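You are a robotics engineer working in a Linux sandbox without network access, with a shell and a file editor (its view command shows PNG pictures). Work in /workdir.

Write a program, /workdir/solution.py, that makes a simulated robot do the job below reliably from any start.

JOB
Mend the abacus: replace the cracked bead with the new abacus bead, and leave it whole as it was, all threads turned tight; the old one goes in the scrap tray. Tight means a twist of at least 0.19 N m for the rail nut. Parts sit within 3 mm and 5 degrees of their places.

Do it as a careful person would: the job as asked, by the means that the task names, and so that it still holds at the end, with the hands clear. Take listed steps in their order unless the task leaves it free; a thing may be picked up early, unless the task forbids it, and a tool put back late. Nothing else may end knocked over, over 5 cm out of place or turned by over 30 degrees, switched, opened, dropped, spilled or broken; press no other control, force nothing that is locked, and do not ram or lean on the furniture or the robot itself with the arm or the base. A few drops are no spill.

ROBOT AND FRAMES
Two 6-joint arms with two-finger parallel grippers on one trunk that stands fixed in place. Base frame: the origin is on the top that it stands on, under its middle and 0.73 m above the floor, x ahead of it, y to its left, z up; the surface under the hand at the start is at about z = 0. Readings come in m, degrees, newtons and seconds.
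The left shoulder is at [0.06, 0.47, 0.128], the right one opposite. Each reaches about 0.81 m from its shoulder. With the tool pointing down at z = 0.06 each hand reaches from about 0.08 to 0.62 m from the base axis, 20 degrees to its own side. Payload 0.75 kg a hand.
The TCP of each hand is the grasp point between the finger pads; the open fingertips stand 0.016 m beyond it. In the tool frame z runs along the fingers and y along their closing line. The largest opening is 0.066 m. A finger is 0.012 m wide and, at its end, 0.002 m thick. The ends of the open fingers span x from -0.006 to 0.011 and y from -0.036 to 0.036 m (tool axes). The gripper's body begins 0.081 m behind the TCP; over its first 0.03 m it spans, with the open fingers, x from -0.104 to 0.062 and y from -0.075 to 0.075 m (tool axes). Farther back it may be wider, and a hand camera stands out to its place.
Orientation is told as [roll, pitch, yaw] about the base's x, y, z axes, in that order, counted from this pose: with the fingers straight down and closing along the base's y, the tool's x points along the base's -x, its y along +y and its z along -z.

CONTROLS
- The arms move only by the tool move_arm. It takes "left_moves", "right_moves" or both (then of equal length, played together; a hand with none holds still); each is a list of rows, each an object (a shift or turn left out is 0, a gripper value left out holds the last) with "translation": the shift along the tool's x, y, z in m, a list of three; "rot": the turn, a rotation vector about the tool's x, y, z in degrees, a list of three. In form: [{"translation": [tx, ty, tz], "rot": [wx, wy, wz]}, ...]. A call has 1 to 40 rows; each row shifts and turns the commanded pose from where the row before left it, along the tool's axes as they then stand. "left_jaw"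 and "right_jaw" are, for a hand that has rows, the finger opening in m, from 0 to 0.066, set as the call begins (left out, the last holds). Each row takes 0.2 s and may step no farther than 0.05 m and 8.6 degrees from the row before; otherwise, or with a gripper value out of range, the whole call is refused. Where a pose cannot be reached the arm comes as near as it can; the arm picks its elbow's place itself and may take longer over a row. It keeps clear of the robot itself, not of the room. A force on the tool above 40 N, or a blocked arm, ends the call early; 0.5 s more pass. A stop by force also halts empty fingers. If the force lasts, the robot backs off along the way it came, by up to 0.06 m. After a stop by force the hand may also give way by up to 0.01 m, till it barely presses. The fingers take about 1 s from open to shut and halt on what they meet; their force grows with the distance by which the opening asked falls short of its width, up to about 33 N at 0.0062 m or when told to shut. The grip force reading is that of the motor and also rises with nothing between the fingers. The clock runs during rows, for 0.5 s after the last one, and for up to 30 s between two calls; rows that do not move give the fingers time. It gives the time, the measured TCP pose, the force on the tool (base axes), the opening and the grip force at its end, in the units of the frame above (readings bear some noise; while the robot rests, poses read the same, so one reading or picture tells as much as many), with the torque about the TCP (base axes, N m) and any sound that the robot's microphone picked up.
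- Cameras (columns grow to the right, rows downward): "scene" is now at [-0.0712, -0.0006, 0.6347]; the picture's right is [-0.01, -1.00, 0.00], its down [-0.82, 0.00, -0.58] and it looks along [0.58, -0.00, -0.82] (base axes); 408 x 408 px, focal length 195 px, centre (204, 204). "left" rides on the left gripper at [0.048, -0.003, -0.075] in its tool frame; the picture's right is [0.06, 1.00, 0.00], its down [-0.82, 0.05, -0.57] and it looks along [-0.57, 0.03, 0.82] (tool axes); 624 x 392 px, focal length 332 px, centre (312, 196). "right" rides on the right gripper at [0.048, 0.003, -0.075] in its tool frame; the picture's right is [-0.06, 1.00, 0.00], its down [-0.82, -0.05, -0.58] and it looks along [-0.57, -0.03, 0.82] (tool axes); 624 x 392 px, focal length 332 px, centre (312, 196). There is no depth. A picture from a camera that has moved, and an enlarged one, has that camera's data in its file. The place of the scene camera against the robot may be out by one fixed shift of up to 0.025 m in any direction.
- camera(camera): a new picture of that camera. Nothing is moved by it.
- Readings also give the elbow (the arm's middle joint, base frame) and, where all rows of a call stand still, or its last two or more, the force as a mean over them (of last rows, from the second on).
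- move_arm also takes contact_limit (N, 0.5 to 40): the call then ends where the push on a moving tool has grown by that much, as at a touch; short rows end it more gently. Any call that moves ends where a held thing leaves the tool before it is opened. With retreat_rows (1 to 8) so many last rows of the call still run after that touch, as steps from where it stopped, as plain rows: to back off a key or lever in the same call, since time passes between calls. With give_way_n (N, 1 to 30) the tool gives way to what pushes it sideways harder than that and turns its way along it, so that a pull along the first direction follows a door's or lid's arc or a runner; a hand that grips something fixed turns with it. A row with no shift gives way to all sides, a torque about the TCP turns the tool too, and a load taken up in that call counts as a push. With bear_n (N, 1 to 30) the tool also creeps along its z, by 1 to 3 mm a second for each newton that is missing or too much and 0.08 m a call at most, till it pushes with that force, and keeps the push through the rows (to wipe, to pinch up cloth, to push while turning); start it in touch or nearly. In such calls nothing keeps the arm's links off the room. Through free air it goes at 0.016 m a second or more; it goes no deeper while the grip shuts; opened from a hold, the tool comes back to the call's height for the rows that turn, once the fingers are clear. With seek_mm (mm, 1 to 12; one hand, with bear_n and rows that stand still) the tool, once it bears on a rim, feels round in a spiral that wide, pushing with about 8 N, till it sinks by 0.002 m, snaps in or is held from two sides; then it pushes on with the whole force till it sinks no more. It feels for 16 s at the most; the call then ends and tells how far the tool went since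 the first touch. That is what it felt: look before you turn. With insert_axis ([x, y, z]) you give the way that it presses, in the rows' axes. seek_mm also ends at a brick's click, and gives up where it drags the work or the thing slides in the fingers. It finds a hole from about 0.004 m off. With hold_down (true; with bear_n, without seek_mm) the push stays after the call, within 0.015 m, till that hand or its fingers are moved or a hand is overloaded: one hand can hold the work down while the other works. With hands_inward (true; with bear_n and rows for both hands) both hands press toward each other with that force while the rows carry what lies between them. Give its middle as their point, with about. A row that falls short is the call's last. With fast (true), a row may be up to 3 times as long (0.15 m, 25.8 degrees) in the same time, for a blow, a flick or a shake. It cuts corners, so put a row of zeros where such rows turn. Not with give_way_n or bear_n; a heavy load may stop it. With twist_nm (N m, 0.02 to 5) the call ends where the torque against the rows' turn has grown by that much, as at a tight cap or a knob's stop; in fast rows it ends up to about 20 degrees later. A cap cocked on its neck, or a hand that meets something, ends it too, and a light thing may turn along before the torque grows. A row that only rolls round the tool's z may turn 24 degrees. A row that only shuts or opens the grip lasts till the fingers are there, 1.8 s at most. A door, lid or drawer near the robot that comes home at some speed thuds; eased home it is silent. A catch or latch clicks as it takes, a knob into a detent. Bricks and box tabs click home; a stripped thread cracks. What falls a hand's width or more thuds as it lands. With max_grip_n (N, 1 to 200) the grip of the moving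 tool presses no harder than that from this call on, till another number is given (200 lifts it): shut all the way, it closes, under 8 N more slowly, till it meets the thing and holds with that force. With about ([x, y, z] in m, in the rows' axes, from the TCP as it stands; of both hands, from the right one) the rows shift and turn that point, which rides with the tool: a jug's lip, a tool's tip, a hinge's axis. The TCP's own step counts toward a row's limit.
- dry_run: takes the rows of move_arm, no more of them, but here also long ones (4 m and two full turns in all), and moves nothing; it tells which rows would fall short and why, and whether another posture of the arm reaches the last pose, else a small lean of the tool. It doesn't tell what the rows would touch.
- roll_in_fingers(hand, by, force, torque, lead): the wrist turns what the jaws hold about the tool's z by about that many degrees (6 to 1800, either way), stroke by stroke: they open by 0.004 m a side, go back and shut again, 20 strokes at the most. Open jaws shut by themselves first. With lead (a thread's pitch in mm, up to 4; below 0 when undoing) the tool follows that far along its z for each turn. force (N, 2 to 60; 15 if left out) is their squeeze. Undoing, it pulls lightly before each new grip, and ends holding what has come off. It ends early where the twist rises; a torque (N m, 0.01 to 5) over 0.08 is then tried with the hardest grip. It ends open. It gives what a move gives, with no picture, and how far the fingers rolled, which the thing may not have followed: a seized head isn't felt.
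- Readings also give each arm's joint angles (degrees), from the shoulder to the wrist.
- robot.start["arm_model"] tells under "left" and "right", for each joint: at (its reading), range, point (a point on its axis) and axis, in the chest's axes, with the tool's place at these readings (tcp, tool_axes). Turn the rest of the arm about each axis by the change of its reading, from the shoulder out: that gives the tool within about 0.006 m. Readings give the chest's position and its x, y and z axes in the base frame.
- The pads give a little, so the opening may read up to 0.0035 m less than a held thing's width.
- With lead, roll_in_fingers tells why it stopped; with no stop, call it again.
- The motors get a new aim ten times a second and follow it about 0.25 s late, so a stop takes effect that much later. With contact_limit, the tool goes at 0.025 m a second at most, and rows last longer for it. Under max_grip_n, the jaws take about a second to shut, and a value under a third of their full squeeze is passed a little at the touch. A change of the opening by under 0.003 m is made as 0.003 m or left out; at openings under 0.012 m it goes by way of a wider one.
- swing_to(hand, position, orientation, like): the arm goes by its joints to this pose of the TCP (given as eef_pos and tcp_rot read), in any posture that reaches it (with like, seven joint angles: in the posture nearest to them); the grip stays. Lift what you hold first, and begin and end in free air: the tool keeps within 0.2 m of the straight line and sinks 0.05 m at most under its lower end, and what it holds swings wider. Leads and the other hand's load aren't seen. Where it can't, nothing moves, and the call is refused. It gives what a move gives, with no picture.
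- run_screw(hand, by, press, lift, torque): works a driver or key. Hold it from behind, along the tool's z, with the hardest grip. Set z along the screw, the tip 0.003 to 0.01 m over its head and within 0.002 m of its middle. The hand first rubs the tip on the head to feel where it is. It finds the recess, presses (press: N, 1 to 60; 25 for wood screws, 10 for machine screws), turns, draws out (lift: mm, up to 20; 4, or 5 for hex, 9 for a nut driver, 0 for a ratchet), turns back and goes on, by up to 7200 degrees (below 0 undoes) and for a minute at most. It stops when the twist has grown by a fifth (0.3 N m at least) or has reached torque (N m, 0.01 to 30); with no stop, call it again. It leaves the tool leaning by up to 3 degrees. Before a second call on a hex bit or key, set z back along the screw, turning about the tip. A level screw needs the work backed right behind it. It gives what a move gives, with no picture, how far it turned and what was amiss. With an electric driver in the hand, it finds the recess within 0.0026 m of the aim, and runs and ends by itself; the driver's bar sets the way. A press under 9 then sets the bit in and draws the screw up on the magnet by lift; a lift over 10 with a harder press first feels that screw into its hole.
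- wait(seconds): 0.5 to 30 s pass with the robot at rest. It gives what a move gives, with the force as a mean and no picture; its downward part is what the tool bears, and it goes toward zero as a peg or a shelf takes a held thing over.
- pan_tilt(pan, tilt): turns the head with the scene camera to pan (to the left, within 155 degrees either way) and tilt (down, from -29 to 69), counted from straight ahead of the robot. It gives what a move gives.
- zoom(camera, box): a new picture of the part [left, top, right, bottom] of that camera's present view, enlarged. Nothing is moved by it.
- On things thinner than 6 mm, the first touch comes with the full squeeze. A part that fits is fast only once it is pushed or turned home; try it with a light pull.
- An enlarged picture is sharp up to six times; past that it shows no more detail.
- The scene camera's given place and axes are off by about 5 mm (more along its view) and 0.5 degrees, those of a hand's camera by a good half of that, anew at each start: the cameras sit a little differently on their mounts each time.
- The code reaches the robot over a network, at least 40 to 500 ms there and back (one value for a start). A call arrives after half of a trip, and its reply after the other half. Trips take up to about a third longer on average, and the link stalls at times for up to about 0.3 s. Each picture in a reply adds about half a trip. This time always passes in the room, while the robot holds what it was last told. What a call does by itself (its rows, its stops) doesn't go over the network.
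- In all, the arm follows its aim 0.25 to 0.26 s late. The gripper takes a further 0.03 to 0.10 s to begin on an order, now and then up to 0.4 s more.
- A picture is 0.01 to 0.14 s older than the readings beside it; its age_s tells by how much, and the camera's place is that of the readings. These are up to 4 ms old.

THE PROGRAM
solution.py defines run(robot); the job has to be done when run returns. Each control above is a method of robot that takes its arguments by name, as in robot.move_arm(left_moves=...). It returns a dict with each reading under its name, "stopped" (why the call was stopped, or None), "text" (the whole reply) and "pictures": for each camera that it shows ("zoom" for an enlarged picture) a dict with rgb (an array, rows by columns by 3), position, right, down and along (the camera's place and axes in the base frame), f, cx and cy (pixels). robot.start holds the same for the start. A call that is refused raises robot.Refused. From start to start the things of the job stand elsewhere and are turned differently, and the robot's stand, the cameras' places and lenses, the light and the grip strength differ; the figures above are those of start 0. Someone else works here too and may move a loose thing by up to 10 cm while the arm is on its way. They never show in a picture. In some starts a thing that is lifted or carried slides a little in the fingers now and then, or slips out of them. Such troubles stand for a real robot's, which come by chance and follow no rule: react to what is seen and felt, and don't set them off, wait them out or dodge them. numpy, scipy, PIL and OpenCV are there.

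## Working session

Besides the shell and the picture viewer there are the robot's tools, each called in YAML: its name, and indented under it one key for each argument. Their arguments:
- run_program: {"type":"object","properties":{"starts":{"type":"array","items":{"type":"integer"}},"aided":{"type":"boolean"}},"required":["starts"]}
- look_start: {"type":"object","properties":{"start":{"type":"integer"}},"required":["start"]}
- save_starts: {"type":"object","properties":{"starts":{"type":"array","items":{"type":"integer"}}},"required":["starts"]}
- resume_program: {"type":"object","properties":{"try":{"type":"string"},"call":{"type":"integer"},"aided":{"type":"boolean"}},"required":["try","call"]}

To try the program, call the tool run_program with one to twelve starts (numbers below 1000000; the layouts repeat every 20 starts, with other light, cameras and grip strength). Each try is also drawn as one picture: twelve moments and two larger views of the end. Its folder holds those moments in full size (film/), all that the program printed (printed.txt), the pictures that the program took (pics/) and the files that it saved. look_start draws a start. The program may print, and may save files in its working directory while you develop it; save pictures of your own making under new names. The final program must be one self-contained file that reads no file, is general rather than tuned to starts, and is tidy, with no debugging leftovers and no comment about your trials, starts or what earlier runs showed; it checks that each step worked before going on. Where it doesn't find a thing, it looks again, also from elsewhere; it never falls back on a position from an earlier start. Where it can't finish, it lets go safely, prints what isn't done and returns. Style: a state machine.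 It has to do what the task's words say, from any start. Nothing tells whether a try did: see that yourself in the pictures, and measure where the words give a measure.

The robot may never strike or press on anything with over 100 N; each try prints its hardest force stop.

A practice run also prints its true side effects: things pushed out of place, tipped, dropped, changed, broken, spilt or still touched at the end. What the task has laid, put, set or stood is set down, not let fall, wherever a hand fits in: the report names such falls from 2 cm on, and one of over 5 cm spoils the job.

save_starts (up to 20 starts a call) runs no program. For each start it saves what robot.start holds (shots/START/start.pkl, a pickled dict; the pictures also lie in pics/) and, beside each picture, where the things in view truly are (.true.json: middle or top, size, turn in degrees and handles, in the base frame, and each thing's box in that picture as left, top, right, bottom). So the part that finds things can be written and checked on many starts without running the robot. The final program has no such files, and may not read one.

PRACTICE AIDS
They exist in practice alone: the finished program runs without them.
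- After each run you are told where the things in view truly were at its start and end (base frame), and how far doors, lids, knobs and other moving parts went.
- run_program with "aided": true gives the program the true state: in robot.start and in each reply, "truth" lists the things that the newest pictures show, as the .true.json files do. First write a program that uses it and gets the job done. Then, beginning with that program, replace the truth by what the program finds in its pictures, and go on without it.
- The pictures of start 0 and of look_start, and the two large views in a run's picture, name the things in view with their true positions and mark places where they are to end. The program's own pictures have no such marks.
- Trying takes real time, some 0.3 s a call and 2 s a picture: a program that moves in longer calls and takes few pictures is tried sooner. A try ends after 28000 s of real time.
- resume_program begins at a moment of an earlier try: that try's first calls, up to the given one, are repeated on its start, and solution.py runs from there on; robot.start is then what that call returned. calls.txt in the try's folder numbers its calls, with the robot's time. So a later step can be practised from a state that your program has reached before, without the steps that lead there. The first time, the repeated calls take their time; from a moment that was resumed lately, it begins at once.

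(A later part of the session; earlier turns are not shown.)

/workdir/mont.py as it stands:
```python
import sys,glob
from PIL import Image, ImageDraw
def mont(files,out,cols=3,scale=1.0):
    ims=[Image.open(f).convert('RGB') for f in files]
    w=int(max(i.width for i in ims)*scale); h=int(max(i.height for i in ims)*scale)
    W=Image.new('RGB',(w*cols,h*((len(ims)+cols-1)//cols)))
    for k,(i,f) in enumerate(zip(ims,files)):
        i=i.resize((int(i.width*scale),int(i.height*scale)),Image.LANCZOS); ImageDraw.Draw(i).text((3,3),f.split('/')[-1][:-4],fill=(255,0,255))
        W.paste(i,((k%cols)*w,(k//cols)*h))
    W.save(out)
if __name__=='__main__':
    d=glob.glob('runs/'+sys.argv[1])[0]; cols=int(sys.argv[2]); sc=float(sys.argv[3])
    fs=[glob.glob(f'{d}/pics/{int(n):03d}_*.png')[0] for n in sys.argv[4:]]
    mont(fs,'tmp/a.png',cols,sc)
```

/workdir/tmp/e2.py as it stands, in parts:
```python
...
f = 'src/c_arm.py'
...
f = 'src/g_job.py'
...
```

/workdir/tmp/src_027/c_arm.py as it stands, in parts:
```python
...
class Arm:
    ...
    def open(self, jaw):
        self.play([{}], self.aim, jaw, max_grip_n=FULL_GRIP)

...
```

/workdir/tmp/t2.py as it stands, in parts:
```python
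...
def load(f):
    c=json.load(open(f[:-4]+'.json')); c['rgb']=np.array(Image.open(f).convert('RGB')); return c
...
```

View /workdir/runs/027_start126/film.png

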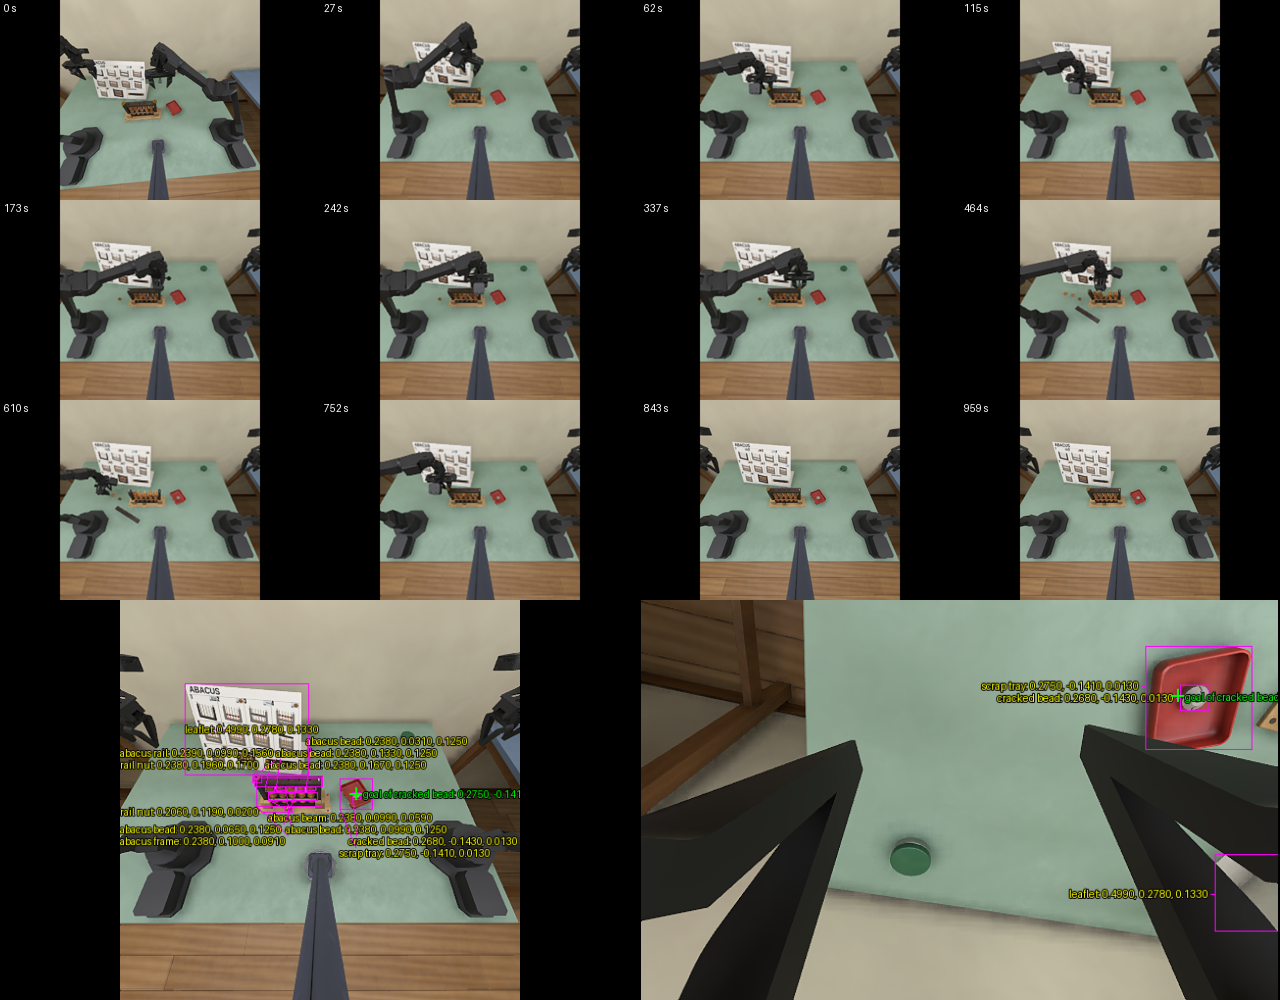

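View /workdir/runs/027_start127/film.png

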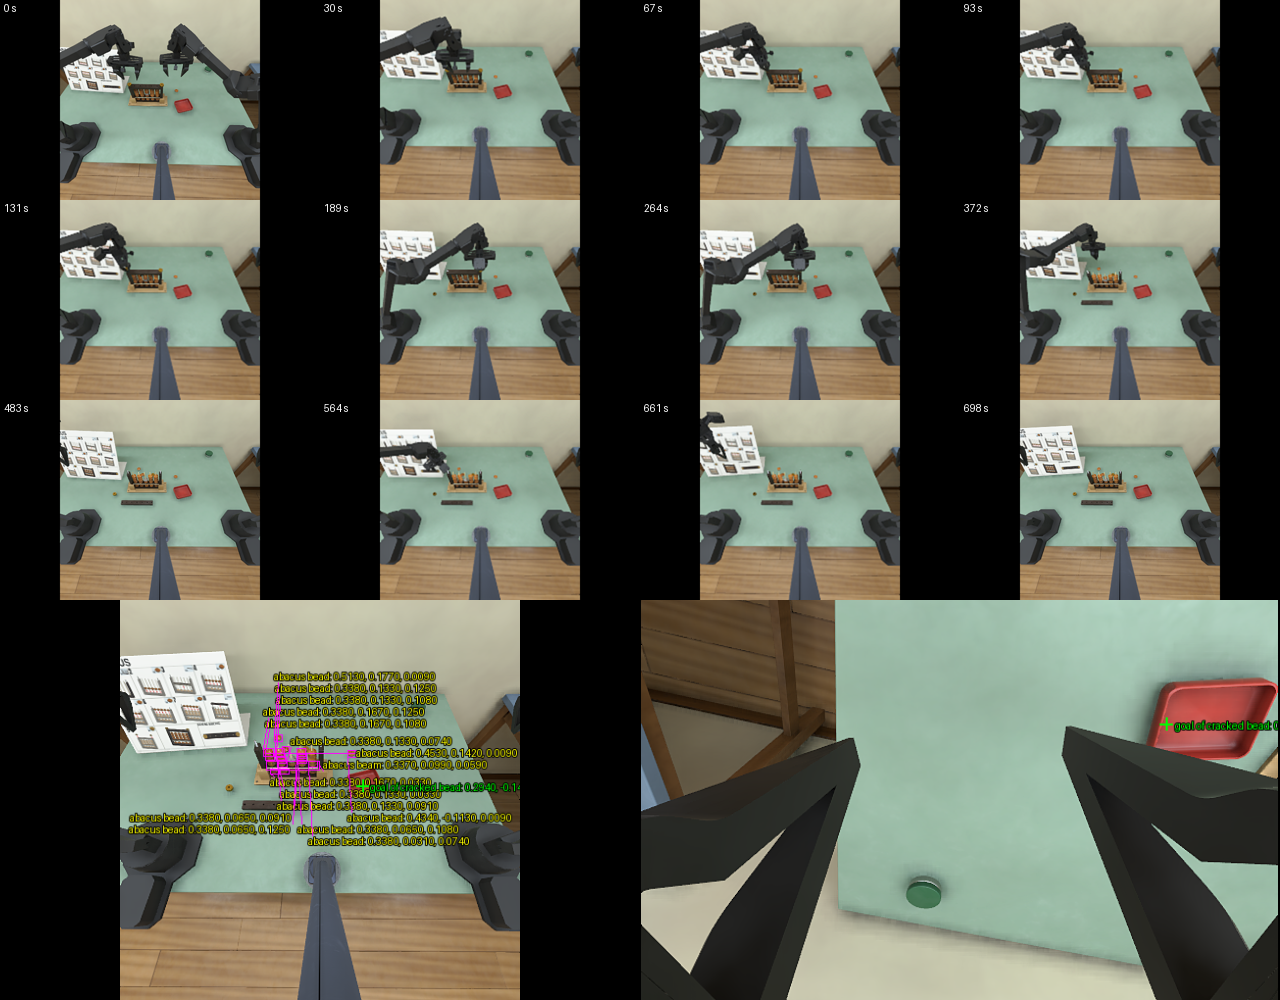

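```bash
cd /workdir; ls runs/027_start126 runs/027_start126/film; ls runs/027_start126/pics | wc -l; head -5 runs/027_start126/calls.txt | cut -c1-250; grep -n -i "stop\|left the" runs/027_start126/calls.txt | cut -c1-200; grep -n -i "stop\|left the" runs/027_start127/calls.txt | cut -c1-200
```

```text
runs/027_start126:
calls.txt
film
film.png
pics
printed.txt
solution.py

runs/027_start126/film:
00_0s.png
01_27s.png
02_62s.png
03_115s.png
04_173s.png
05_242s.png
06_337s.png
07_464s.png
08_610s.png
09_752s.png
10_843s.png
11_959s.png
296
1 0.9 s swing_to
2 3.7 s move_arm
3 4.0 s camera
4 5.1 s swing_to
5 9.8 s move_arm
```

```bash
cd /workdir; ls runs/027_start127/pics | tail -70 | grep -v json | tr '\n' ' '; echo; awk '$1>=250' runs/027_start127/calls.txt | awk '{printf "%s:%s:%s ", $1,$2,substr($4,1,4)}'; cat runs/027_start127/pics/$(ls runs/027_start127/pics | grep json | tail -1) | head -c 600
```

```text
295_zoom.png 296_zoom.png 297_zoom.png 299_left.png 301_left.png 303_scene.png 304_zoom.png 305_zoom.png 306_zoom.png 308_left.png 310_left.png 312_scene.png 313_zoom.png 314_zoom.png 315_zoom.png 317_left.png 319_left.png 378_left.png 380_left.png 383_left.png 386_left.png 388_scene.png 389_zoom.png 390_zoom.png 391_zoom.png 393_left.png 395_left.png 397_left.png 399_left.png 401_left.png 403_scene.png 404_zoom.png 405_zoom.png 406_zoom.png 408_left.png 
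250:458.4:came 251:462.4:move 252:462.8:came 253:465.3:move 254:465.7:came 255:466.2:zoom 256:466.8:zoom 257:467.3:zoom 258:472.2:move 259:472.6:came 260:478.0:move 261:478.4:came 262:483.1:move 263:483.5:came 264:484.0:zoom 265:484.6:zoom 266:485.1:zoom 267:494.1:move 268:494.6:came 269:505.1:move 270:505.4:came 271:507.8:move 272:508.2:came 273:508.7:zoom 274:509.3:zoom 275:509.8:zoom 276:515.3:move 277:515.7:came 278:518.7:move 279:519.1:came 280:530.7:move 281:532.9:move 282:534.3:wait 283:535.7:wait 284:536.8:move 285:538.4:move 286:539.5:swin 287:546.2:move 288:547.6:wait 289:549.0:wait 290:550.0:move 291:551.7:move 292:552.8:swin 293:558.9:move 294:560.0:swin 295:561.5:move 296:562.9:wait 297:564.3:wait 298:565.4:move 299:567.0:move 300:568.3:move 301:569.8:move 302:571.3:move 303:572.4:swin 304:578.4:move 305:579.8:wait 306:581.2:wait 307:582.3:move 308:584.0:move 309:585.1:swin 310:591.1:move 311:592.5:wait 312:593.8:wait 313:594.9:move 314:596.6:move 315:597.7:swin 316:603.7:move 317:605.1:wait 318:606.5:wait 319:607.5:move 320:609.2:move 321:610.3:swin 322:616.3:move 323:617.5:swin 324:618.9:move 325:620.3:wait 326:621.7:wait 327:622.8:move 328:624.4:move 329:625.7:move 330:627.0:move 331:628.5:move 332:629.6:swin 333:637.2:move 334:637.6:came 335:648.6:move 336:649.0:came 337:651.2:move 338:652.3:move 339:652.7:came 340:661.0:move 341:661.4:came 342:663.9:move 343:664.2:came 344:664.8:zoom 345:665.4:zoom 346:665.9:zoom 347:670.8:move 348:671.1:came 349:673.9:move 350:674.2:came 351:677.4:move 352:677.8:came 353:679.6:move 354:680.0:came 355:683.1:move 356:683.5:came 357:688.0:move 358:688.3:came 359:688.9:zoom 360:689.4:zoom 361:690.0:zoom 362:693.1:move 363:693.5:came 364:697.7:move {"position": [0.3029, 0.4679, 0.3405], "right": [-0.3556, 0.9345, -0.0118],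 "down": [0.6776, 0.2666, 0.6854], "along": [0.6437, 0.2358, -0.7281], "f": 332.5, "cx": 312.0, "cy": 196.0, "age_s": 0.045}
```

```bash
cd /workdir; cat src/f_plan.py src/d_room.py
```

```text
# ---------------------------------------------------------------- choosing poses
YAWS = np.radians(np.arange(0, 360, 15))
HOVER = .04
PITCH = np.radians([-37, 42])      # how far the hand can pitch with its fingertips at the table
PITCHES = np.r_[np.radians(np.arange(-30, 31, 10)), PITCH]
STEADY = .45                       # a part that is let go with less lean than this stands upright


class Planner:
    """Chooses routes, viewpoints, grasps and free spots that the arms can reach with room to spare."""

    def __init__(self, arms, eyes, room):
        self.arms, self.eyes, self.room = arms, eyes, room

    def margins(self, arm, tools, layers, opening):
        """The clearance of each tool pose, or -1 where it is out of reach."""
        tools = np.array(tools)
        reached, margins = arm.reaches(tools), np.full(len(tools), -1.)
        if reached.any():
            margins[reached] = self.room.clearance(arm, tools[reached], layers, opening)
        return margins

    def route(self, arm, T):
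        """The lowest route to T that keeps clear of everything."""
        layers = self.room.layers(self.eyes.low_things())
        for height in (.06, .12, .215, .31):
            way = arm.route(T, height)
            across = [arm.within_reach(raised(arm.T, max(0, height - arm.T[2, 3])))] + [W for W in way if W[2, 3] > height - 1e-3]
            if self.room.clearance(arm, across, layers, arm.width).min() > .012:
                break
        return way

    def viewpoints(self, arm, target, distance, pitches):
        """Tool poses from which the camera has the target in plain view, the nearest first."""
        tools = [grasp_pose((0, 0, 0), yaw, pitch) for yaw in YAWS for pitch in pitches]
        ray = unit(np.array([-.19 if arm.load else -.39, 0, 1]))
        tools = [pose(target - apply(T, arm.mount[:3, 3] + distance * ray)) @ T for T in tools]
        margins = self.margins(arm, tools, self.room.layers(self.eyes.low_things()), WIDE)
        now, roll = arm.T, arm.chain.roll_at
        return sorted((T for T, margin in zip(tools, margins) if margin > .025),
                      key=lambda T: np.linalg.norm((T - now)[:3, 3]) + .1 * abs(roll(T) - roll(now)))

    def table_view(self, xy, arms):
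        """An arm and a pose from which it sees this spot of the table past the abacus, or None."""
        target, abacus = np.r_[xy, .015], inv(self.eyes.belief.abacus)
        for pitches, distance in (((-.3, -.1), .3), ((-.3, -.1, .15), .38), ((.15, .4), .38)):
            for arm in arms:
                for T in self.viewpoints(arm, target, distance, pitches):
                    eye, spot = apply(abacus @ T, arm.mount[:3, 3]), apply(abacus, target)
                    if self.eyes.bulk.cast(eye, unit(spot - eye)[None])[0][0] > np.linalg.norm(spot - eye):
                        return arm, T
        return None

    def grasp(self, part, spot, leeway=0):
        """For a part that lies on this spot: the arm, the tool's pose against the spot and the part's pose in the fingers, or None."""
        under, floor, options = cells(spot[:3, 3]), spot[2, 3], []
        layers = [(floor - .006 if away[under] == 0 and height < floor + .025 else height, away)
                  for height, away in self.room.layers(self.eyes.low_things(part), leeway) if height > .01]
        lowest = MIDDLE[2] + .005 * (floor == 0 and patch(self.eyes.belief.abacus, BOARD + .022, spot[:2, 3]))
        for yaw, shift in product((0, np.pi), (0, -.04, .04, -.08, .08)) if part.kind == 'rail' else product(YAWS, [0]):
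            crosswise = not part.round and abs(np.sin(yaw)) > .1      # such a grip only serves to move the part to a better spot
            tilt = np.pi * round(part.tilt / np.pi) if part.round else part.tilt * np.sign(np.cos(yaw))
            lie = level((0, 0), yaw) @ part.lie(tilt)
            grips = [pose((shift, 0, max(0, lowest + .004 * abs(np.sin(pitch)) - part.height(tilt)))) @ lie @ inv(part.hold(pitch + tilt))
                     for pitch in PITCHES]
            lie = part.lie(part.tilt) if crosswise else lie
            askew = np.abs(wrap(PITCHES + tilt))
            for arm in self.arms:
                tools = spot @ np.array(grips)
                margins = self.margins(arm, tools, layers, part.width + .014)
                costs = 7 * (arm is not part.arm) + 2 * (askew > .08) + (2 + 6 * (askew > .8)) * askew
                costs += 200 * np.maximum(.02 - margins, 0) + 800 * np.maximum(.008 - margins, 0)
                if crosswise:
                    costs = 30 + 2 * abs(np.sin(2 * yaw)) + 2 * np.abs(PITCHES) + 400 * np.maximum(.02 - margins, 0)
                costs += yaw / np.pi + 120 * abs(shift) if part.kind == 'rail' else .2 * np.abs(arm.chain.roll_at(tools))
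                costs += 3 * sum((np.abs(tools - T) < (.3, .3, .3, .02)).all((1, 2)) for T in part.slips)
                options += [(cost, arm, grip, inv(grip) @ lie) for cost, grip, margin in zip(costs, grips, margins) if margin > .002]
        return min(options, key=lambda option: option[0])[1:] if options else None

    @staticmethod
    def landings(arm):
        """The leans with which the load may be put down: upright if the hand can pitch that far, or else on its side."""
        if arm.crosswise:
            return [arm.load.tilt]
        askew = np.arctan2(-arm.hold[0, 2], -arm.hold[2, 2])
        tilt = askew - np.clip(askew, *PITCH)
        if abs(tilt) > STEADY:
            return [askew - np.clip(askew - np.sign(askew) * np.pi / 2, *PITCH)]
        return [tilt] + [lean for lean in (-.3, .3) if arm is not arm.load.arm and PITCH[0] < askew - lean < PITCH[1]]

    def spot(self, arm, goal):
        """A pose on the bare table for the arm's load, as near the goal as may be, from which the part's own arm can take it."""
        part, low, turns = arm.load, self.eyes.low_things(), YAWS[::2]
        layers, free = self.room.layers(low), distances(low | ~self.room.bare | patch(self.eyes.belief.abacus, BOARD))
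        places = XY[::8, ::8][free[::8, ::8] > .035]
        spots = np.tile([level((0, 0), yaw) for yaw in turns], (len(places), 1, 1))
        spots[:, :2, 3] = places.repeat(len(turns), 0)

        def cramp(user, grip):
            """What it costs to have a hand in this pose against each spot."""
            margins = self.margins(user, spots @ grip, layers, part.width + .016)
            return np.where(margins > .01, 9 * np.maximum(.03 - margins, 0), np.inf)

        tilts = self.landings(arm)
        puts = np.array([cramp(arm, part.lie(tilt) @ inv(arm.hold)) + .06 * (tilt != tilts[0]) for tilt in tilts])
        tilts = np.take(tilts, puts.argmin(0))
        if len(spots) and abs(tilts[0]) > 1:
            takes = cramp(arm, part.lie(tilts[0]) @ inv(part.hold(tilts[0] + PITCH[int(tilts[0] < 0)])))
        else:
            pitches = [0] + [-.35, .35, *PITCH] * (arm is not part.arm)
            takes = np.min([cramp(part.arm, inv(part.hold(pitch))) + .15 * (pitch != 0) for pitch in pitches], 0)
            if part.kind != 'rail':
                takes = takes.reshape(-1, len(turns)).min(1).repeat(len(turns))
        around = free[cells(np.einsum('mij,nj->mni', spots[:, :3, :3], part.spine) + spots[:, None, :3, 3])].min(1)
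        spans = {user: np.linalg.norm(spots[:, :3, 3] - user.chain.shoulder, axis=1) for user in self.arms}
        shared = np.max(list(spans.values()), 0) < .65      # kept free for passing a part from arm to arm
        costs = puts.min(0) + takes + np.linalg.norm(spots[:, :2, 3] - goal, axis=1) + 5 * np.maximum(.055 - around, 0)
        costs += .04 * (spans[arm] > .56) + .04 * (spans[part.arm] > .56) + .12 * shared * (arm is part.arm)
        costs += .02 * np.abs(arm.chain.roll_at(spots @ inv(arm.hold)) - arm.chain.roll_at(arm.T))
        usable = np.flatnonzero(np.isfinite(costs) & (around > .03))
        best = usable[costs[usable].argmin()] if len(usable) else None
        return None if best is None else spots[best] @ part.lie(tilts[best])

    def over_tray(self, arm, part, hold):
        """The tool pose that lays a part, held like this, in the middle of the tray, or None."""
        middle = UP * (TRAY_FLOOR + .002 + part.height(angle_between(hold, pose(R=DOWN))))
        tools = [arm.within_reach(self.eyes.tray @ grasp_pose(middle, yaw) @ pose(-apply(hold, MIDDLE))) for yaw in YAWS]
        margins = self.margins(arm, tools, self.room.layers(self.eyes.low_things(tray=False)), .04)
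        leans = np.array([np.arccos(min(1, -T[2, 2])) for T in tools])
        costs = 3 * leans + 300 * np.maximum(.02 - margins, 0) + .5 * np.abs(np.cos(YAWS)) + .1 * np.abs(arm.chain.roll_at(np.array(tools)))
        usable = np.flatnonzero((margins > .004) & (leans < .4))
        return tools[usable[costs[usable].argmin()]] if len(usable) else None

    def stroke(self, nut):
        """The hand's heading for a broadside look at the nut, and the two ends of a wrist stroke, of which it is one."""
        middle = nut.arm.chain.azimuth(self.eyes.home(nut)[:3, 3])
        turns = wrap(heading(self.eyes.belief.abacus) + np.array([-.5, .5]) * np.pi - middle)
        look = max((turn for turn in turns if abs(turn) < TWIST), key=abs)
        return middle + look, *sorted((middle + look, middle - np.sign(look) * TWIST))


# ---------------------------------------------------------------- the table from above
CELL = .002
XY = np.array([-.06, -.56]) + CELL * np.stack(np.meshgrid(np.arange(380), np.arange(560), indexing='ij'), -1)
BOARD = np.array([.141, .046])
BULK = [(0, BOARD, .008), (0, (.107, .016), .178), (-.1, (.019, .028), .057), (.1, (.019, .028), .057)]      # middle, half size, height
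TRAY, TRAY_FLOOR, TRAY_H = np.array([.052, .042]), .004, .026
TALL = .28      # the height given to any big thing on the table


def cells(X):
    k = np.clip(np.round((X[..., :2] - XY[0, 0]) / CELL).astype(int), 0, np.array(XY.shape[:2]) - 1)
    return k[..., 0], k[..., 1]


def patch(T, half, xy=XY):
    return (np.abs((xy - T[:2, 3]) @ T[:2, :2]) <= half).all(-1)


def distances(mask):
    return cv2.distanceTransform((~mask).astype(np.uint8), cv2.DIST_L2, 5) * CELL


class TopView:
    """What a picture shows of a level plane, cell by cell; the (shape, pose) bodies hide what lies behind them."""

    def __init__(self, pic, eye, bodies, height=0):
        X = apply(inv(eye), np.dstack([XY, np.full(XY.shape[:2], height)]))
        u = pic.pixels(X).astype(np.float32)
        self.height, self.seen = height, pic.shows(u) & (X[..., 2] > .02)
        if bodies:
            depth = trace([(shape, inv(eye) @ T) for shape, T in bodies], np.zeros(3), unit(X[self.seen]))[0]
            self.seen[self.seen] = depth > np.linalg.norm(X[self.seen], axis=1)
        self.green, self.scarlet, self.light, self.red, self.blue = (
            cv2.remap(m, u[..., 0], u[..., 1], cv2.INTER_LINEAR) for m in (pic.green, pic.scarlet, pic.light, pic.red, pic.blue))

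    def match(self, thing, half, rim, yaws, least):
        """(score, pose) wherever a disc or a rectangle of `thing` cells lies amid a rim of others, the best first."""
        signs = ((2 * thing - 1) * self.seen).astype(np.float32)
        n = int((np.linalg.norm(half) + rim[1]) / CELL) + 1
        grid = CELL * np.stack(np.meshgrid(np.arange(-n, n + 1), np.arange(-n, n + 1), indexing='ij'), -1)
        scores = []
        for yaw in yaws:
            out = np.linalg.norm(grid, axis=2) - half if np.isscalar(half) else (np.abs(grid @ rot(UP * yaw)[:2, :2]) - half).max(2)
            inside, around = out <= 0, (out > rim[0]) & (out <= rim[1])
            scores.append(cv2.filter2D(signs, -1, (inside / inside.sum() - around / around.sum()) / 2, borderType=cv2.BORDER_CONSTANT))
        best, found = np.max(scores, 0), []
        while best.max() > least:
            at = np.unravel_index(best.argmax(), best.shape)
            near = np.linalg.norm(XY - XY[at], axis=2) < np.max(half) + .008
            weights = np.clip(best - best[at] + .05, 0, None) * near
            middle = np.tensordot(weights, XY, 2) / weights.sum()
            found.append((best[at], level(middle, yaws[np.argmax([score[at] for score in scores])])))
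            best[near] = 0
        return found

    def parts(self, kind):
        """Level poses wherever something has the colour and the size of such a part, the likeliest first."""
        other = (1 - self.green) * (1 - self.scarlet)
        if kind == 'rail':
            return [T for _, T in self.match(other * (self.blue > -.2), (FRAME_X, FRAME_Y - .002), (.012, .022), np.radians(np.arange(0, 180, 4)), .68)]
        brass = (-self.blue > 1.45 * self.red) & (self.blue < -.33)
        colour = {'nut': brass, 'bead': (self.red > .45) & (self.blue < -.22) & ~brass,
                  'cracked': (np.abs(self.red - .19) < .08) & (np.abs(self.blue + .04) < .15) & (np.abs(self.light + .8) < .75)}[kind]
        around = cv2.blur((self.seen * (1 - other)).astype(np.float32), (29, 29))
        found = [T for _, T in self.match(other * colour, .011, (.009, .016), [0], .45)]
        return [T for T in found if around[cells(T[:3, 3])] > .08]

    def trays(self):
        return [T for _, T in self.match(self.scarlet, TRAY - .002, (.006, .02), np.radians(np.arange(0, 180, 6)), .6)]


def hand_points(opening):
    """Points on the gripper's body, its camera and its fingers, in the tool's axes, each with a radius."""
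    points = [(x, y, -.081, 0) for x in np.linspace(-.104, .062, 8) for y in np.linspace(-.075, .075, 7)]
    points += [(x, y, -.063, 0) for x in (.04, .066) for y in (-.02, .02)]
    points += [(0, 0, -.14, .05), (0, 0, -.2, .04)]
    for share in (0, .25, .5, .75):
        y, z = opening / 2 + .003 + .035 * share, .016 - .09 * share
        points += [(x, side * y, z, 0) for x in (-.003 - .03 * share, .009 + .02 * share) for side in (-1, 1)]
    return np.array(points)


class Room:
    """What stands on the table, as layers of known height, and how much room that leaves an arm."""

    def __init__(self, belief, shoulders):
        self.belief = belief
        self.bare, self.taken = np.zeros((2, *XY.shape[:2]), bool)
        self.span = np.min([np.linalg.norm(XY - shoulder[:2], axis=2) for shoulder in shoulders], 0)
        self.mast, self.bases = np.linalg.norm(XY, axis=2) < .045, self.span < .1
        self.in_reach = (distances(self.mast | self.bases) > .025) & (self.span < .7)

    def note(self, view):
        self.bare |= ndimage.binary_opening(view.seen & (view.green > .5), iterations=3)
        self.taken |= view.seen & (view.green <= .5) & (view.scarlet < .5)

    def layers(self, low, leeway=0):
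        """Height and distance map of the big things, the robot, the abacus, and the given mask of low things.

        The big things seem larger than they are, by what they hide; `leeway` is taken off their outline."""
        labels, _ = ndimage.label(ndimage.binary_opening(self.taken & ~self.bare, iterations=3))
        big = (np.bincount(labels.ravel())[labels] * CELL ** 2 > .012) & (labels > 0)
        masks = [(TALL, distances(~big) > leeway), (1, self.mast), (.2, self.bases), (TRAY_H, low)]
        masks += [(height, patch(self.belief.abacus @ pose((x, 0, 0)), half)) for x, half, height in BULK]
        return [(height, distances(mask)) for height, mask in masks if mask.any()]

    @staticmethod
    def clearance(arm, tools, layers, opening):
        """For each tool pose, how near the hand, its load and the forearm come to anything."""
        tools, points = np.array(tools), hand_points(opening)
        if arm.load:
            points = np.r_[points, np.c_[apply(arm.hold, arm.load.spine + UP * .014), np.full(len(arm.load.spine), .015)]]
        X = np.einsum('mij,nj->mni', tools[:, :3, :3], points[:, :3]) + tools[:, None, :3, 3]
        wrist, elbow = arm.chain.wrist_at(tools)[:, None], arm.chain.elbow_at(tools)[:, None]
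        X = np.concatenate([X, wrist + (elbow - wrist) * np.array([[.15], [.3], [.45], [.6]])], 1)
        at, radii = cells(X), np.r_[points[:, 3], [.03] * 4]
        return np.min([(np.hypot(away[at], np.maximum(X[..., 2] - height, 0)) - radii).min(1) for height, away in layers], 0)
```

```bash
cd /workdir; ls runs/027_start127/pics | grep -v json | tr '\n' ' ' | sed 's/.png//g' | tail -c 900; echo; python3 - <<'E'
from mont import mont
import glob
fs=sorted(glob.glob('runs/027_start127/pics/*_left.png'))
fs=[f for f in fs if 262<=int(f.split('/')[-1][:3])<=386]
print([f.split('/')[-1][:3] for f in fs])
mont(fs[-20:],'tmp/a.png',4,.62)
E
```

```text
 011_zoom 012_scene 013_zoom 014_zoom 015_zoom 018_left 020_left 023_left 025_scene 026_zoom 027_zoom 028_zoom 031_left 033_left 043_left 051_left 059_left 068_left 075_left 083_left 092_left 098_left 105_left 109_left 114_left 117_left 120_left 130_left 139_left 149_left 156_left 161_left 173_left 178_left 184_left 189_left 195_left 198_left 203_left 205_left 208_left 219_left 221_left 226_left 228_left 231_left 234_left 243_left 245_left 248_left 254_left 256_left 261_left 263_left 265_left 281_left 283_left 285_scene 286_zoom 287_zoom 288_zoom 290_left 292_left 294_scene 295_zoom 296_zoom 297_zoom 299_left 301_left 303_scene 304_zoom 305_zoom 306_zoom 308_left 310_left 312_scene 313_zoom 314_zoom 315_zoom 317_left 319_left 378_left 380_left 383_left 386_left 388_scene 389_zoom 390_zoom 391_zoom 393_left 395_left 397_left 399_left 401_left 403_scene 404_zoom 405_zoom 406_zoom 408_left 
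['263', '265', '281', '283', '290', '292', '299', '301', '308', '310', '317', '319', '378', '380', '383', '386']
```

View /workdir/tmp/a.png

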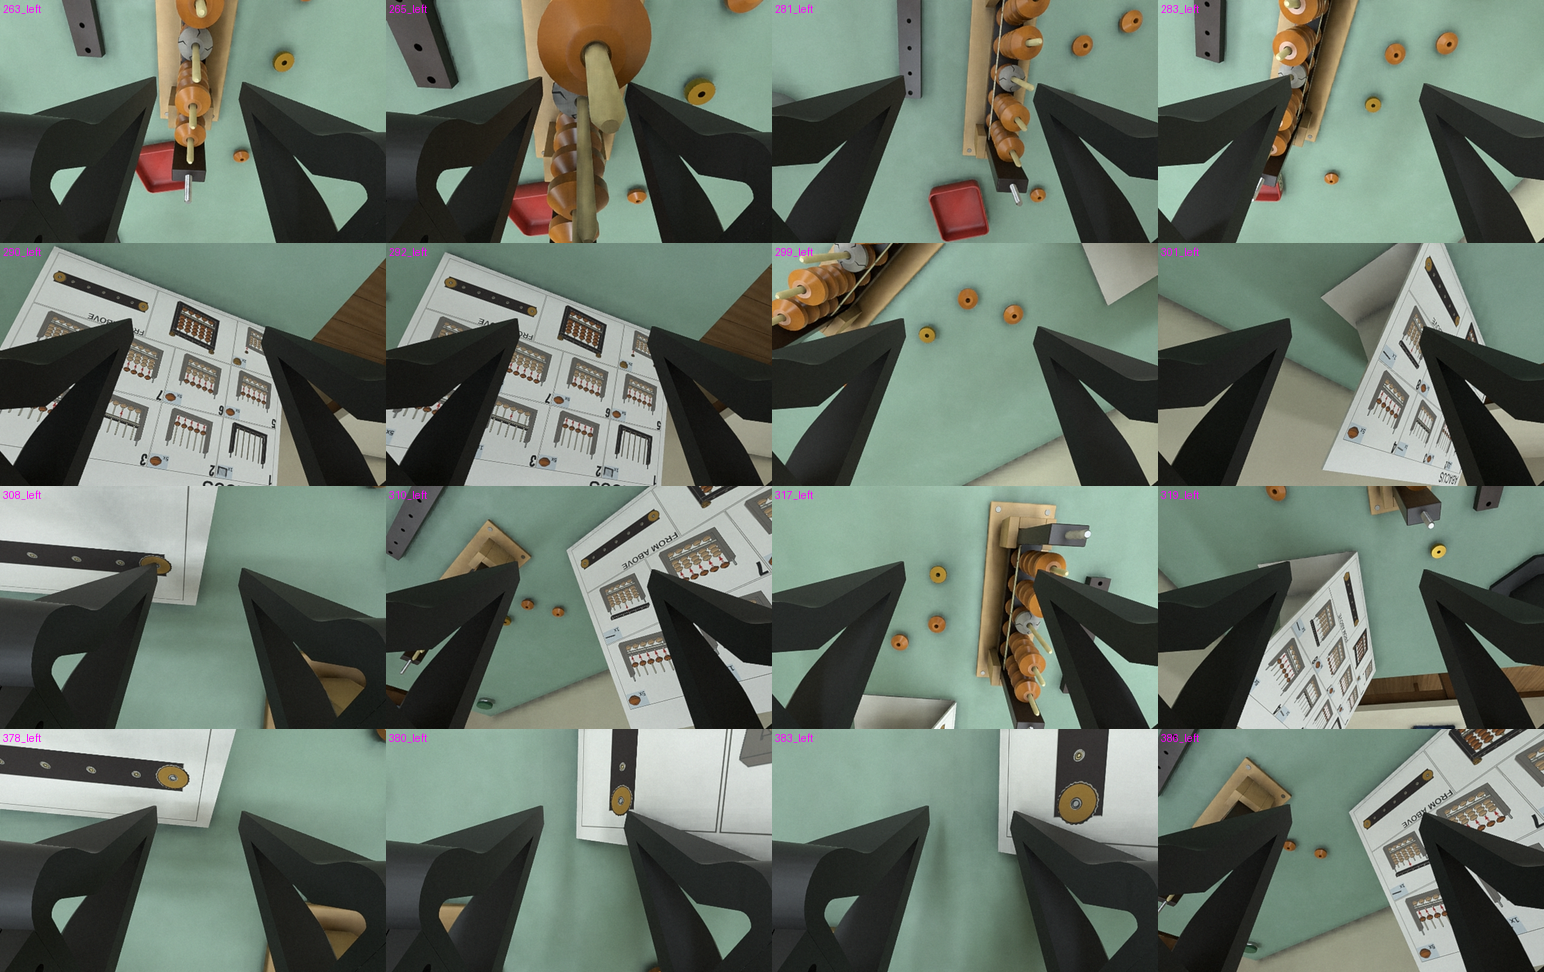

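```bash
cd /workdir; python3 - <<'E'
from mont import mont
import glob, json
from PIL import Image
fs=['runs/027_start127/film/'+f for f in sorted(__import__('os').listdir('runs/027_start127/film'))][8:11]+['runs/027_start127/pics/312_scene.png']
print(fs, Image.open(fs[0]).size)
mont(fs,'tmp/a.png',2,1.7)
for n in (281,283,290,292,299,301,308,310,317,319,378,380,383):
    j=json.load(open(f'runs/027_start127/pics/{n}_left.json')); print(n,j['position'],j['along'])
fs=sorted(glob.glob('runs/027_start126/pics/*_left.png'))
print([f.split('/')[-1][:3] for f in fs])
E
sed -n 214,310p src/e_eyes.py
```

```text
['runs/027_start127/film/08_483s.png', 'runs/027_start127/film/09_564s.png', 'runs/027_start127/film/10_661s.png', 'runs/027_start127/pics/312_scene.png'] (640, 400)
281 [0.2826, 0.1235, 0.3143] [0.0628, -0.3085, -0.9491]
283 [0.376, 0.1802, 0.3002] [0.1832, -0.4576, -0.8702]
290 [0.2632, 0.4707, 0.3414] [0.637, 0.2369, -0.7336]
292 [0.2511, 0.4644, 0.3398] [0.6484, 0.2396, -0.7227]
299 [0.4008, 0.1829, 0.3015] [0.3951, -0.3081, -0.8655]
301 [0.3973, 0.1576, 0.2818] [0.5545, 0.6369, -0.5357]
308 [0.4313, 0.304, 0.1467] [-0.1139, -0.0528, -0.9921]
310 [0.2998, 0.4362, 0.3385] [0.5226, -0.4448, -0.7273]
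317 [0.4187, 0.0147, 0.3116] [-0.0565, 0.3071, -0.95]
319 [0.3871, 0.1217, 0.3392] [0.1153, 0.68, -0.724]
378 [0.4336, 0.3089, 0.1449] [-0.1183, -0.0584, -0.9913]
380 [0.4368, 0.3046, 0.1553] [0.0687, -0.1219, -0.9901]
383 [0.4456, 0.3082, 0.1218] [0.0573, -0.1114, -0.9922]
['000', '003', '018', '020', '023', '032', '034', '037', '045', '053', '060', '066', '073', '079', '086', '092', '098', '101', '106', '109', '111', '117', '123', '130', '136', '144', '152', '158', '168', '177', '186', '195', '197', '199', '215', '217', '219', '227', '236', '239', '244', '249', '251', '256', '258', '261', '268', '270', '274', '276', '281', '290', '292', '297', '299', '302', '312', '314', '322', '325', '328', '330', '334', '337', '341', '343', '345', '349', '352', '354', '359', '361', '365', '367', '374', '376', '378', '384', '386', '391', '393', '397', '399', '401', '404', '406', '410', '413', '417', '419', '421', '445', '447', '451', '453', '457', '459', '461', '465', '468', '471', '477', '485', '492', '497', '502', '519', '535', '551', '553', '556', '563', '565', '567', '579', '586', '588', '590', '598', '600', '603', '605', '607']
                return inv(arm.mount @ fit.T) @ arm.hold
        return None

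    def find_lying(self, arm, part):
        """Look closely at the part where it should lie, and note its pose; True if it is there."""
        pic, spot = arm.picture(), part.T
        self.room.note(self.top_view(arm, pic, 0))
        if spot[2, 3] < .02 and part.kind != 'rail':
            found = [T[:2, 3] for T in self.strays(self.top_view(arm, pic, .009), part)] or [spot[:2, 3]]
            xy = min(found, key=lambda xy: np.linalg.norm(xy - spot[:2, 3]))
            spot = level(xy, heading(spot), self.floor(xy))
        lies = [(0, part.tilt)] + [lie for lie in part.lies() if lie != (0, part.tilt)]
        shifts = (0, -.012, .012) if part.kind == 'rail' else (0,)
        guesses = [inv(arm.T) @ spot @ level((shift, 0), turn) @ part.lie(tilt) for turn, tilt in lies for shift in shifts]
        yaw = .05 if part.kind == 'rail' else .25
        spread = lambda guess: np.hypot([.005, .005, .004, .01, .01, 1e-4], np.r_[0, 0, 0, yaw * self.turning(part, arm.T @ guess)])
        seen = self.fit_part(arm, pic, part, guesses, spread, 1.5 if part.sure and part.kind != 'nut' else 2)
        part.sure = seen is not None
        if seen is None:
            return False
        part.note(arm.T @ seen)
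        if spot[2, 3] == 0:
            T, _, H = arm.true(arm.q)
            self.belief.learn((H[2] + np.cross(H[3:].T, T[:3, :3] @ seen[:3, 3])[:, 2])[None], [-part.T[2, 3]], [[.001 ** 2]])
            part.note(arm.T @ seen)
            part.T[2, 3] = 0
        return True

    @staticmethod
    def turning(part, T):
        """How a turn about the upright shows in the part's own axes, leaving out a round part's spin."""
        return np.abs(T[2, :3]) * (1, 1, part.kind == 'rail')

    # the table
    def floor(self, xy):
        if patch(self.belief.abacus, BOARD, xy):
            return BOARD_Z
        return TRAY_FLOOR if self.tray is not None and patch(self.tray, TRAY, xy) else 0

    def top_view(self, arm, pic, height):
        load = [(arm.load.shape, arm.T @ arm.hold)] if arm.load else []
        return TopView(pic, arm.eye, load if height > RAIL_Z else load + [(self.bulk, self.belief.abacus)], height)

    def doubts(self, xy):
        """How often a find at this place has come to nothing."""
        return sum(np.linalg.norm(xy - other) < .02 for other in self.mistakes)

    def strays(self, view, part):
        """Those things in view that could be this part, as no other part is known to be there."""
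        others = [other for other in self.parts if other is not part and other.kind in (part.kind, 'rail')]
        taken = [X[:2] for other in others if other.where == 'lying' for X in apply(other.T, other.spine)]
        taken += [self.home(nut)[:2, 3] for nut in self.nuts if nut.where in ('abacus', 'stud')]
        found = [T for T in view.parts(part.kind) if self.room.in_reach[cells(T[:3, 3])] and self.doubts(T[:2, 3]) < 2]
        return [T for T in found if all(np.linalg.norm(T[:2, 3] - xy) > .02 for xy in taken)]

    def scan(self, view_at):
        """Take in the table, the tray and any lost part from a picture, given as top views by height; returns the cells seen."""
        floor = view_at(0)
        self.room.note(floor)
        if self.tray is None:
            self.tray = next(iter(view_at(TRAY_H * .7).trays()), None)
        for part in self.those('lost'):
            for T in self.strays(view_at(.009), part)[:1]:
                flipped = part.T is not None and np.cos(heading(T) - heading(part.T)) < 0
                part.T, part.tilt = level(T[:2, 3], heading(T) + np.pi * flipped, self.floor(T[:2, 3])), 0
                part.where = 'tray' if part.kind == 'cracked' and part.T[2, 3] == TRAY_FLOOR else 'lying'
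        return floor.seen

    def scan_hand(self, arm, pic):
        for nut in (nut for nut in self.nuts if nut.where == 'lost' and self.rail.where == 'abacus'):
            for T in self.strays(self.top_view(arm, pic, nut.home[2] + .01), nut):
                if patch(self.belief.abacus, (FRAME_X, FRAME_Y), T[:2, 3]):
                    nut.where, nut.T, nut.tilt = 'lying', raised(T, nut.home[2]), 0
        return self.scan(lambda height: self.top_view(arm, pic, height))

    def scan_scene(self):
        whole, seen = self.scene(), False
        for pic in [self.enlarged(whole, (.28, y, 0), .26) for y in (0, .3, -.3)] + [whole]:
            seen = seen | self.scan(lambda height: TopView(pic, self.scene_eye(pic), [(self.bulk, self.belief.abacus)], height))
        return seen

    def sees_tray(self, view):
        """Whether the tray stands where it was last seen."""
        red, inner, outer = view.scarlet > .5, patch(self.tray, TRAY - .016) & view.seen, ~patch(self.tray, TRAY + .016) & view.seen
        return inner.sum() > 30 and red[inner].mean() > .8 and (red & outer & patch(self.tray, TRAY + .06)).sum() < 60

    def in_tray(self, view):
        """Whether a bead shows amid the red of the tray."""
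        found = view.match(1 - view.scarlet, .011, (.006, .012), [0], .55)
        return any((np.abs(apply(inv(self.tray), T[:3, 3])[:2]) < TRAY - .005).all() for _, T in found)

    def low_things(self, without=None, tray=True):
        """The cells under the parts that lie about and under the wall of the tray."""
        mask = np.zeros(XY.shape[:2], bool)
        for part in self.those('lying'):
            if part is not without:
                mask |= patch(part.T, (FRAME_X if part.kind == 'rail' else .014, .015))
```

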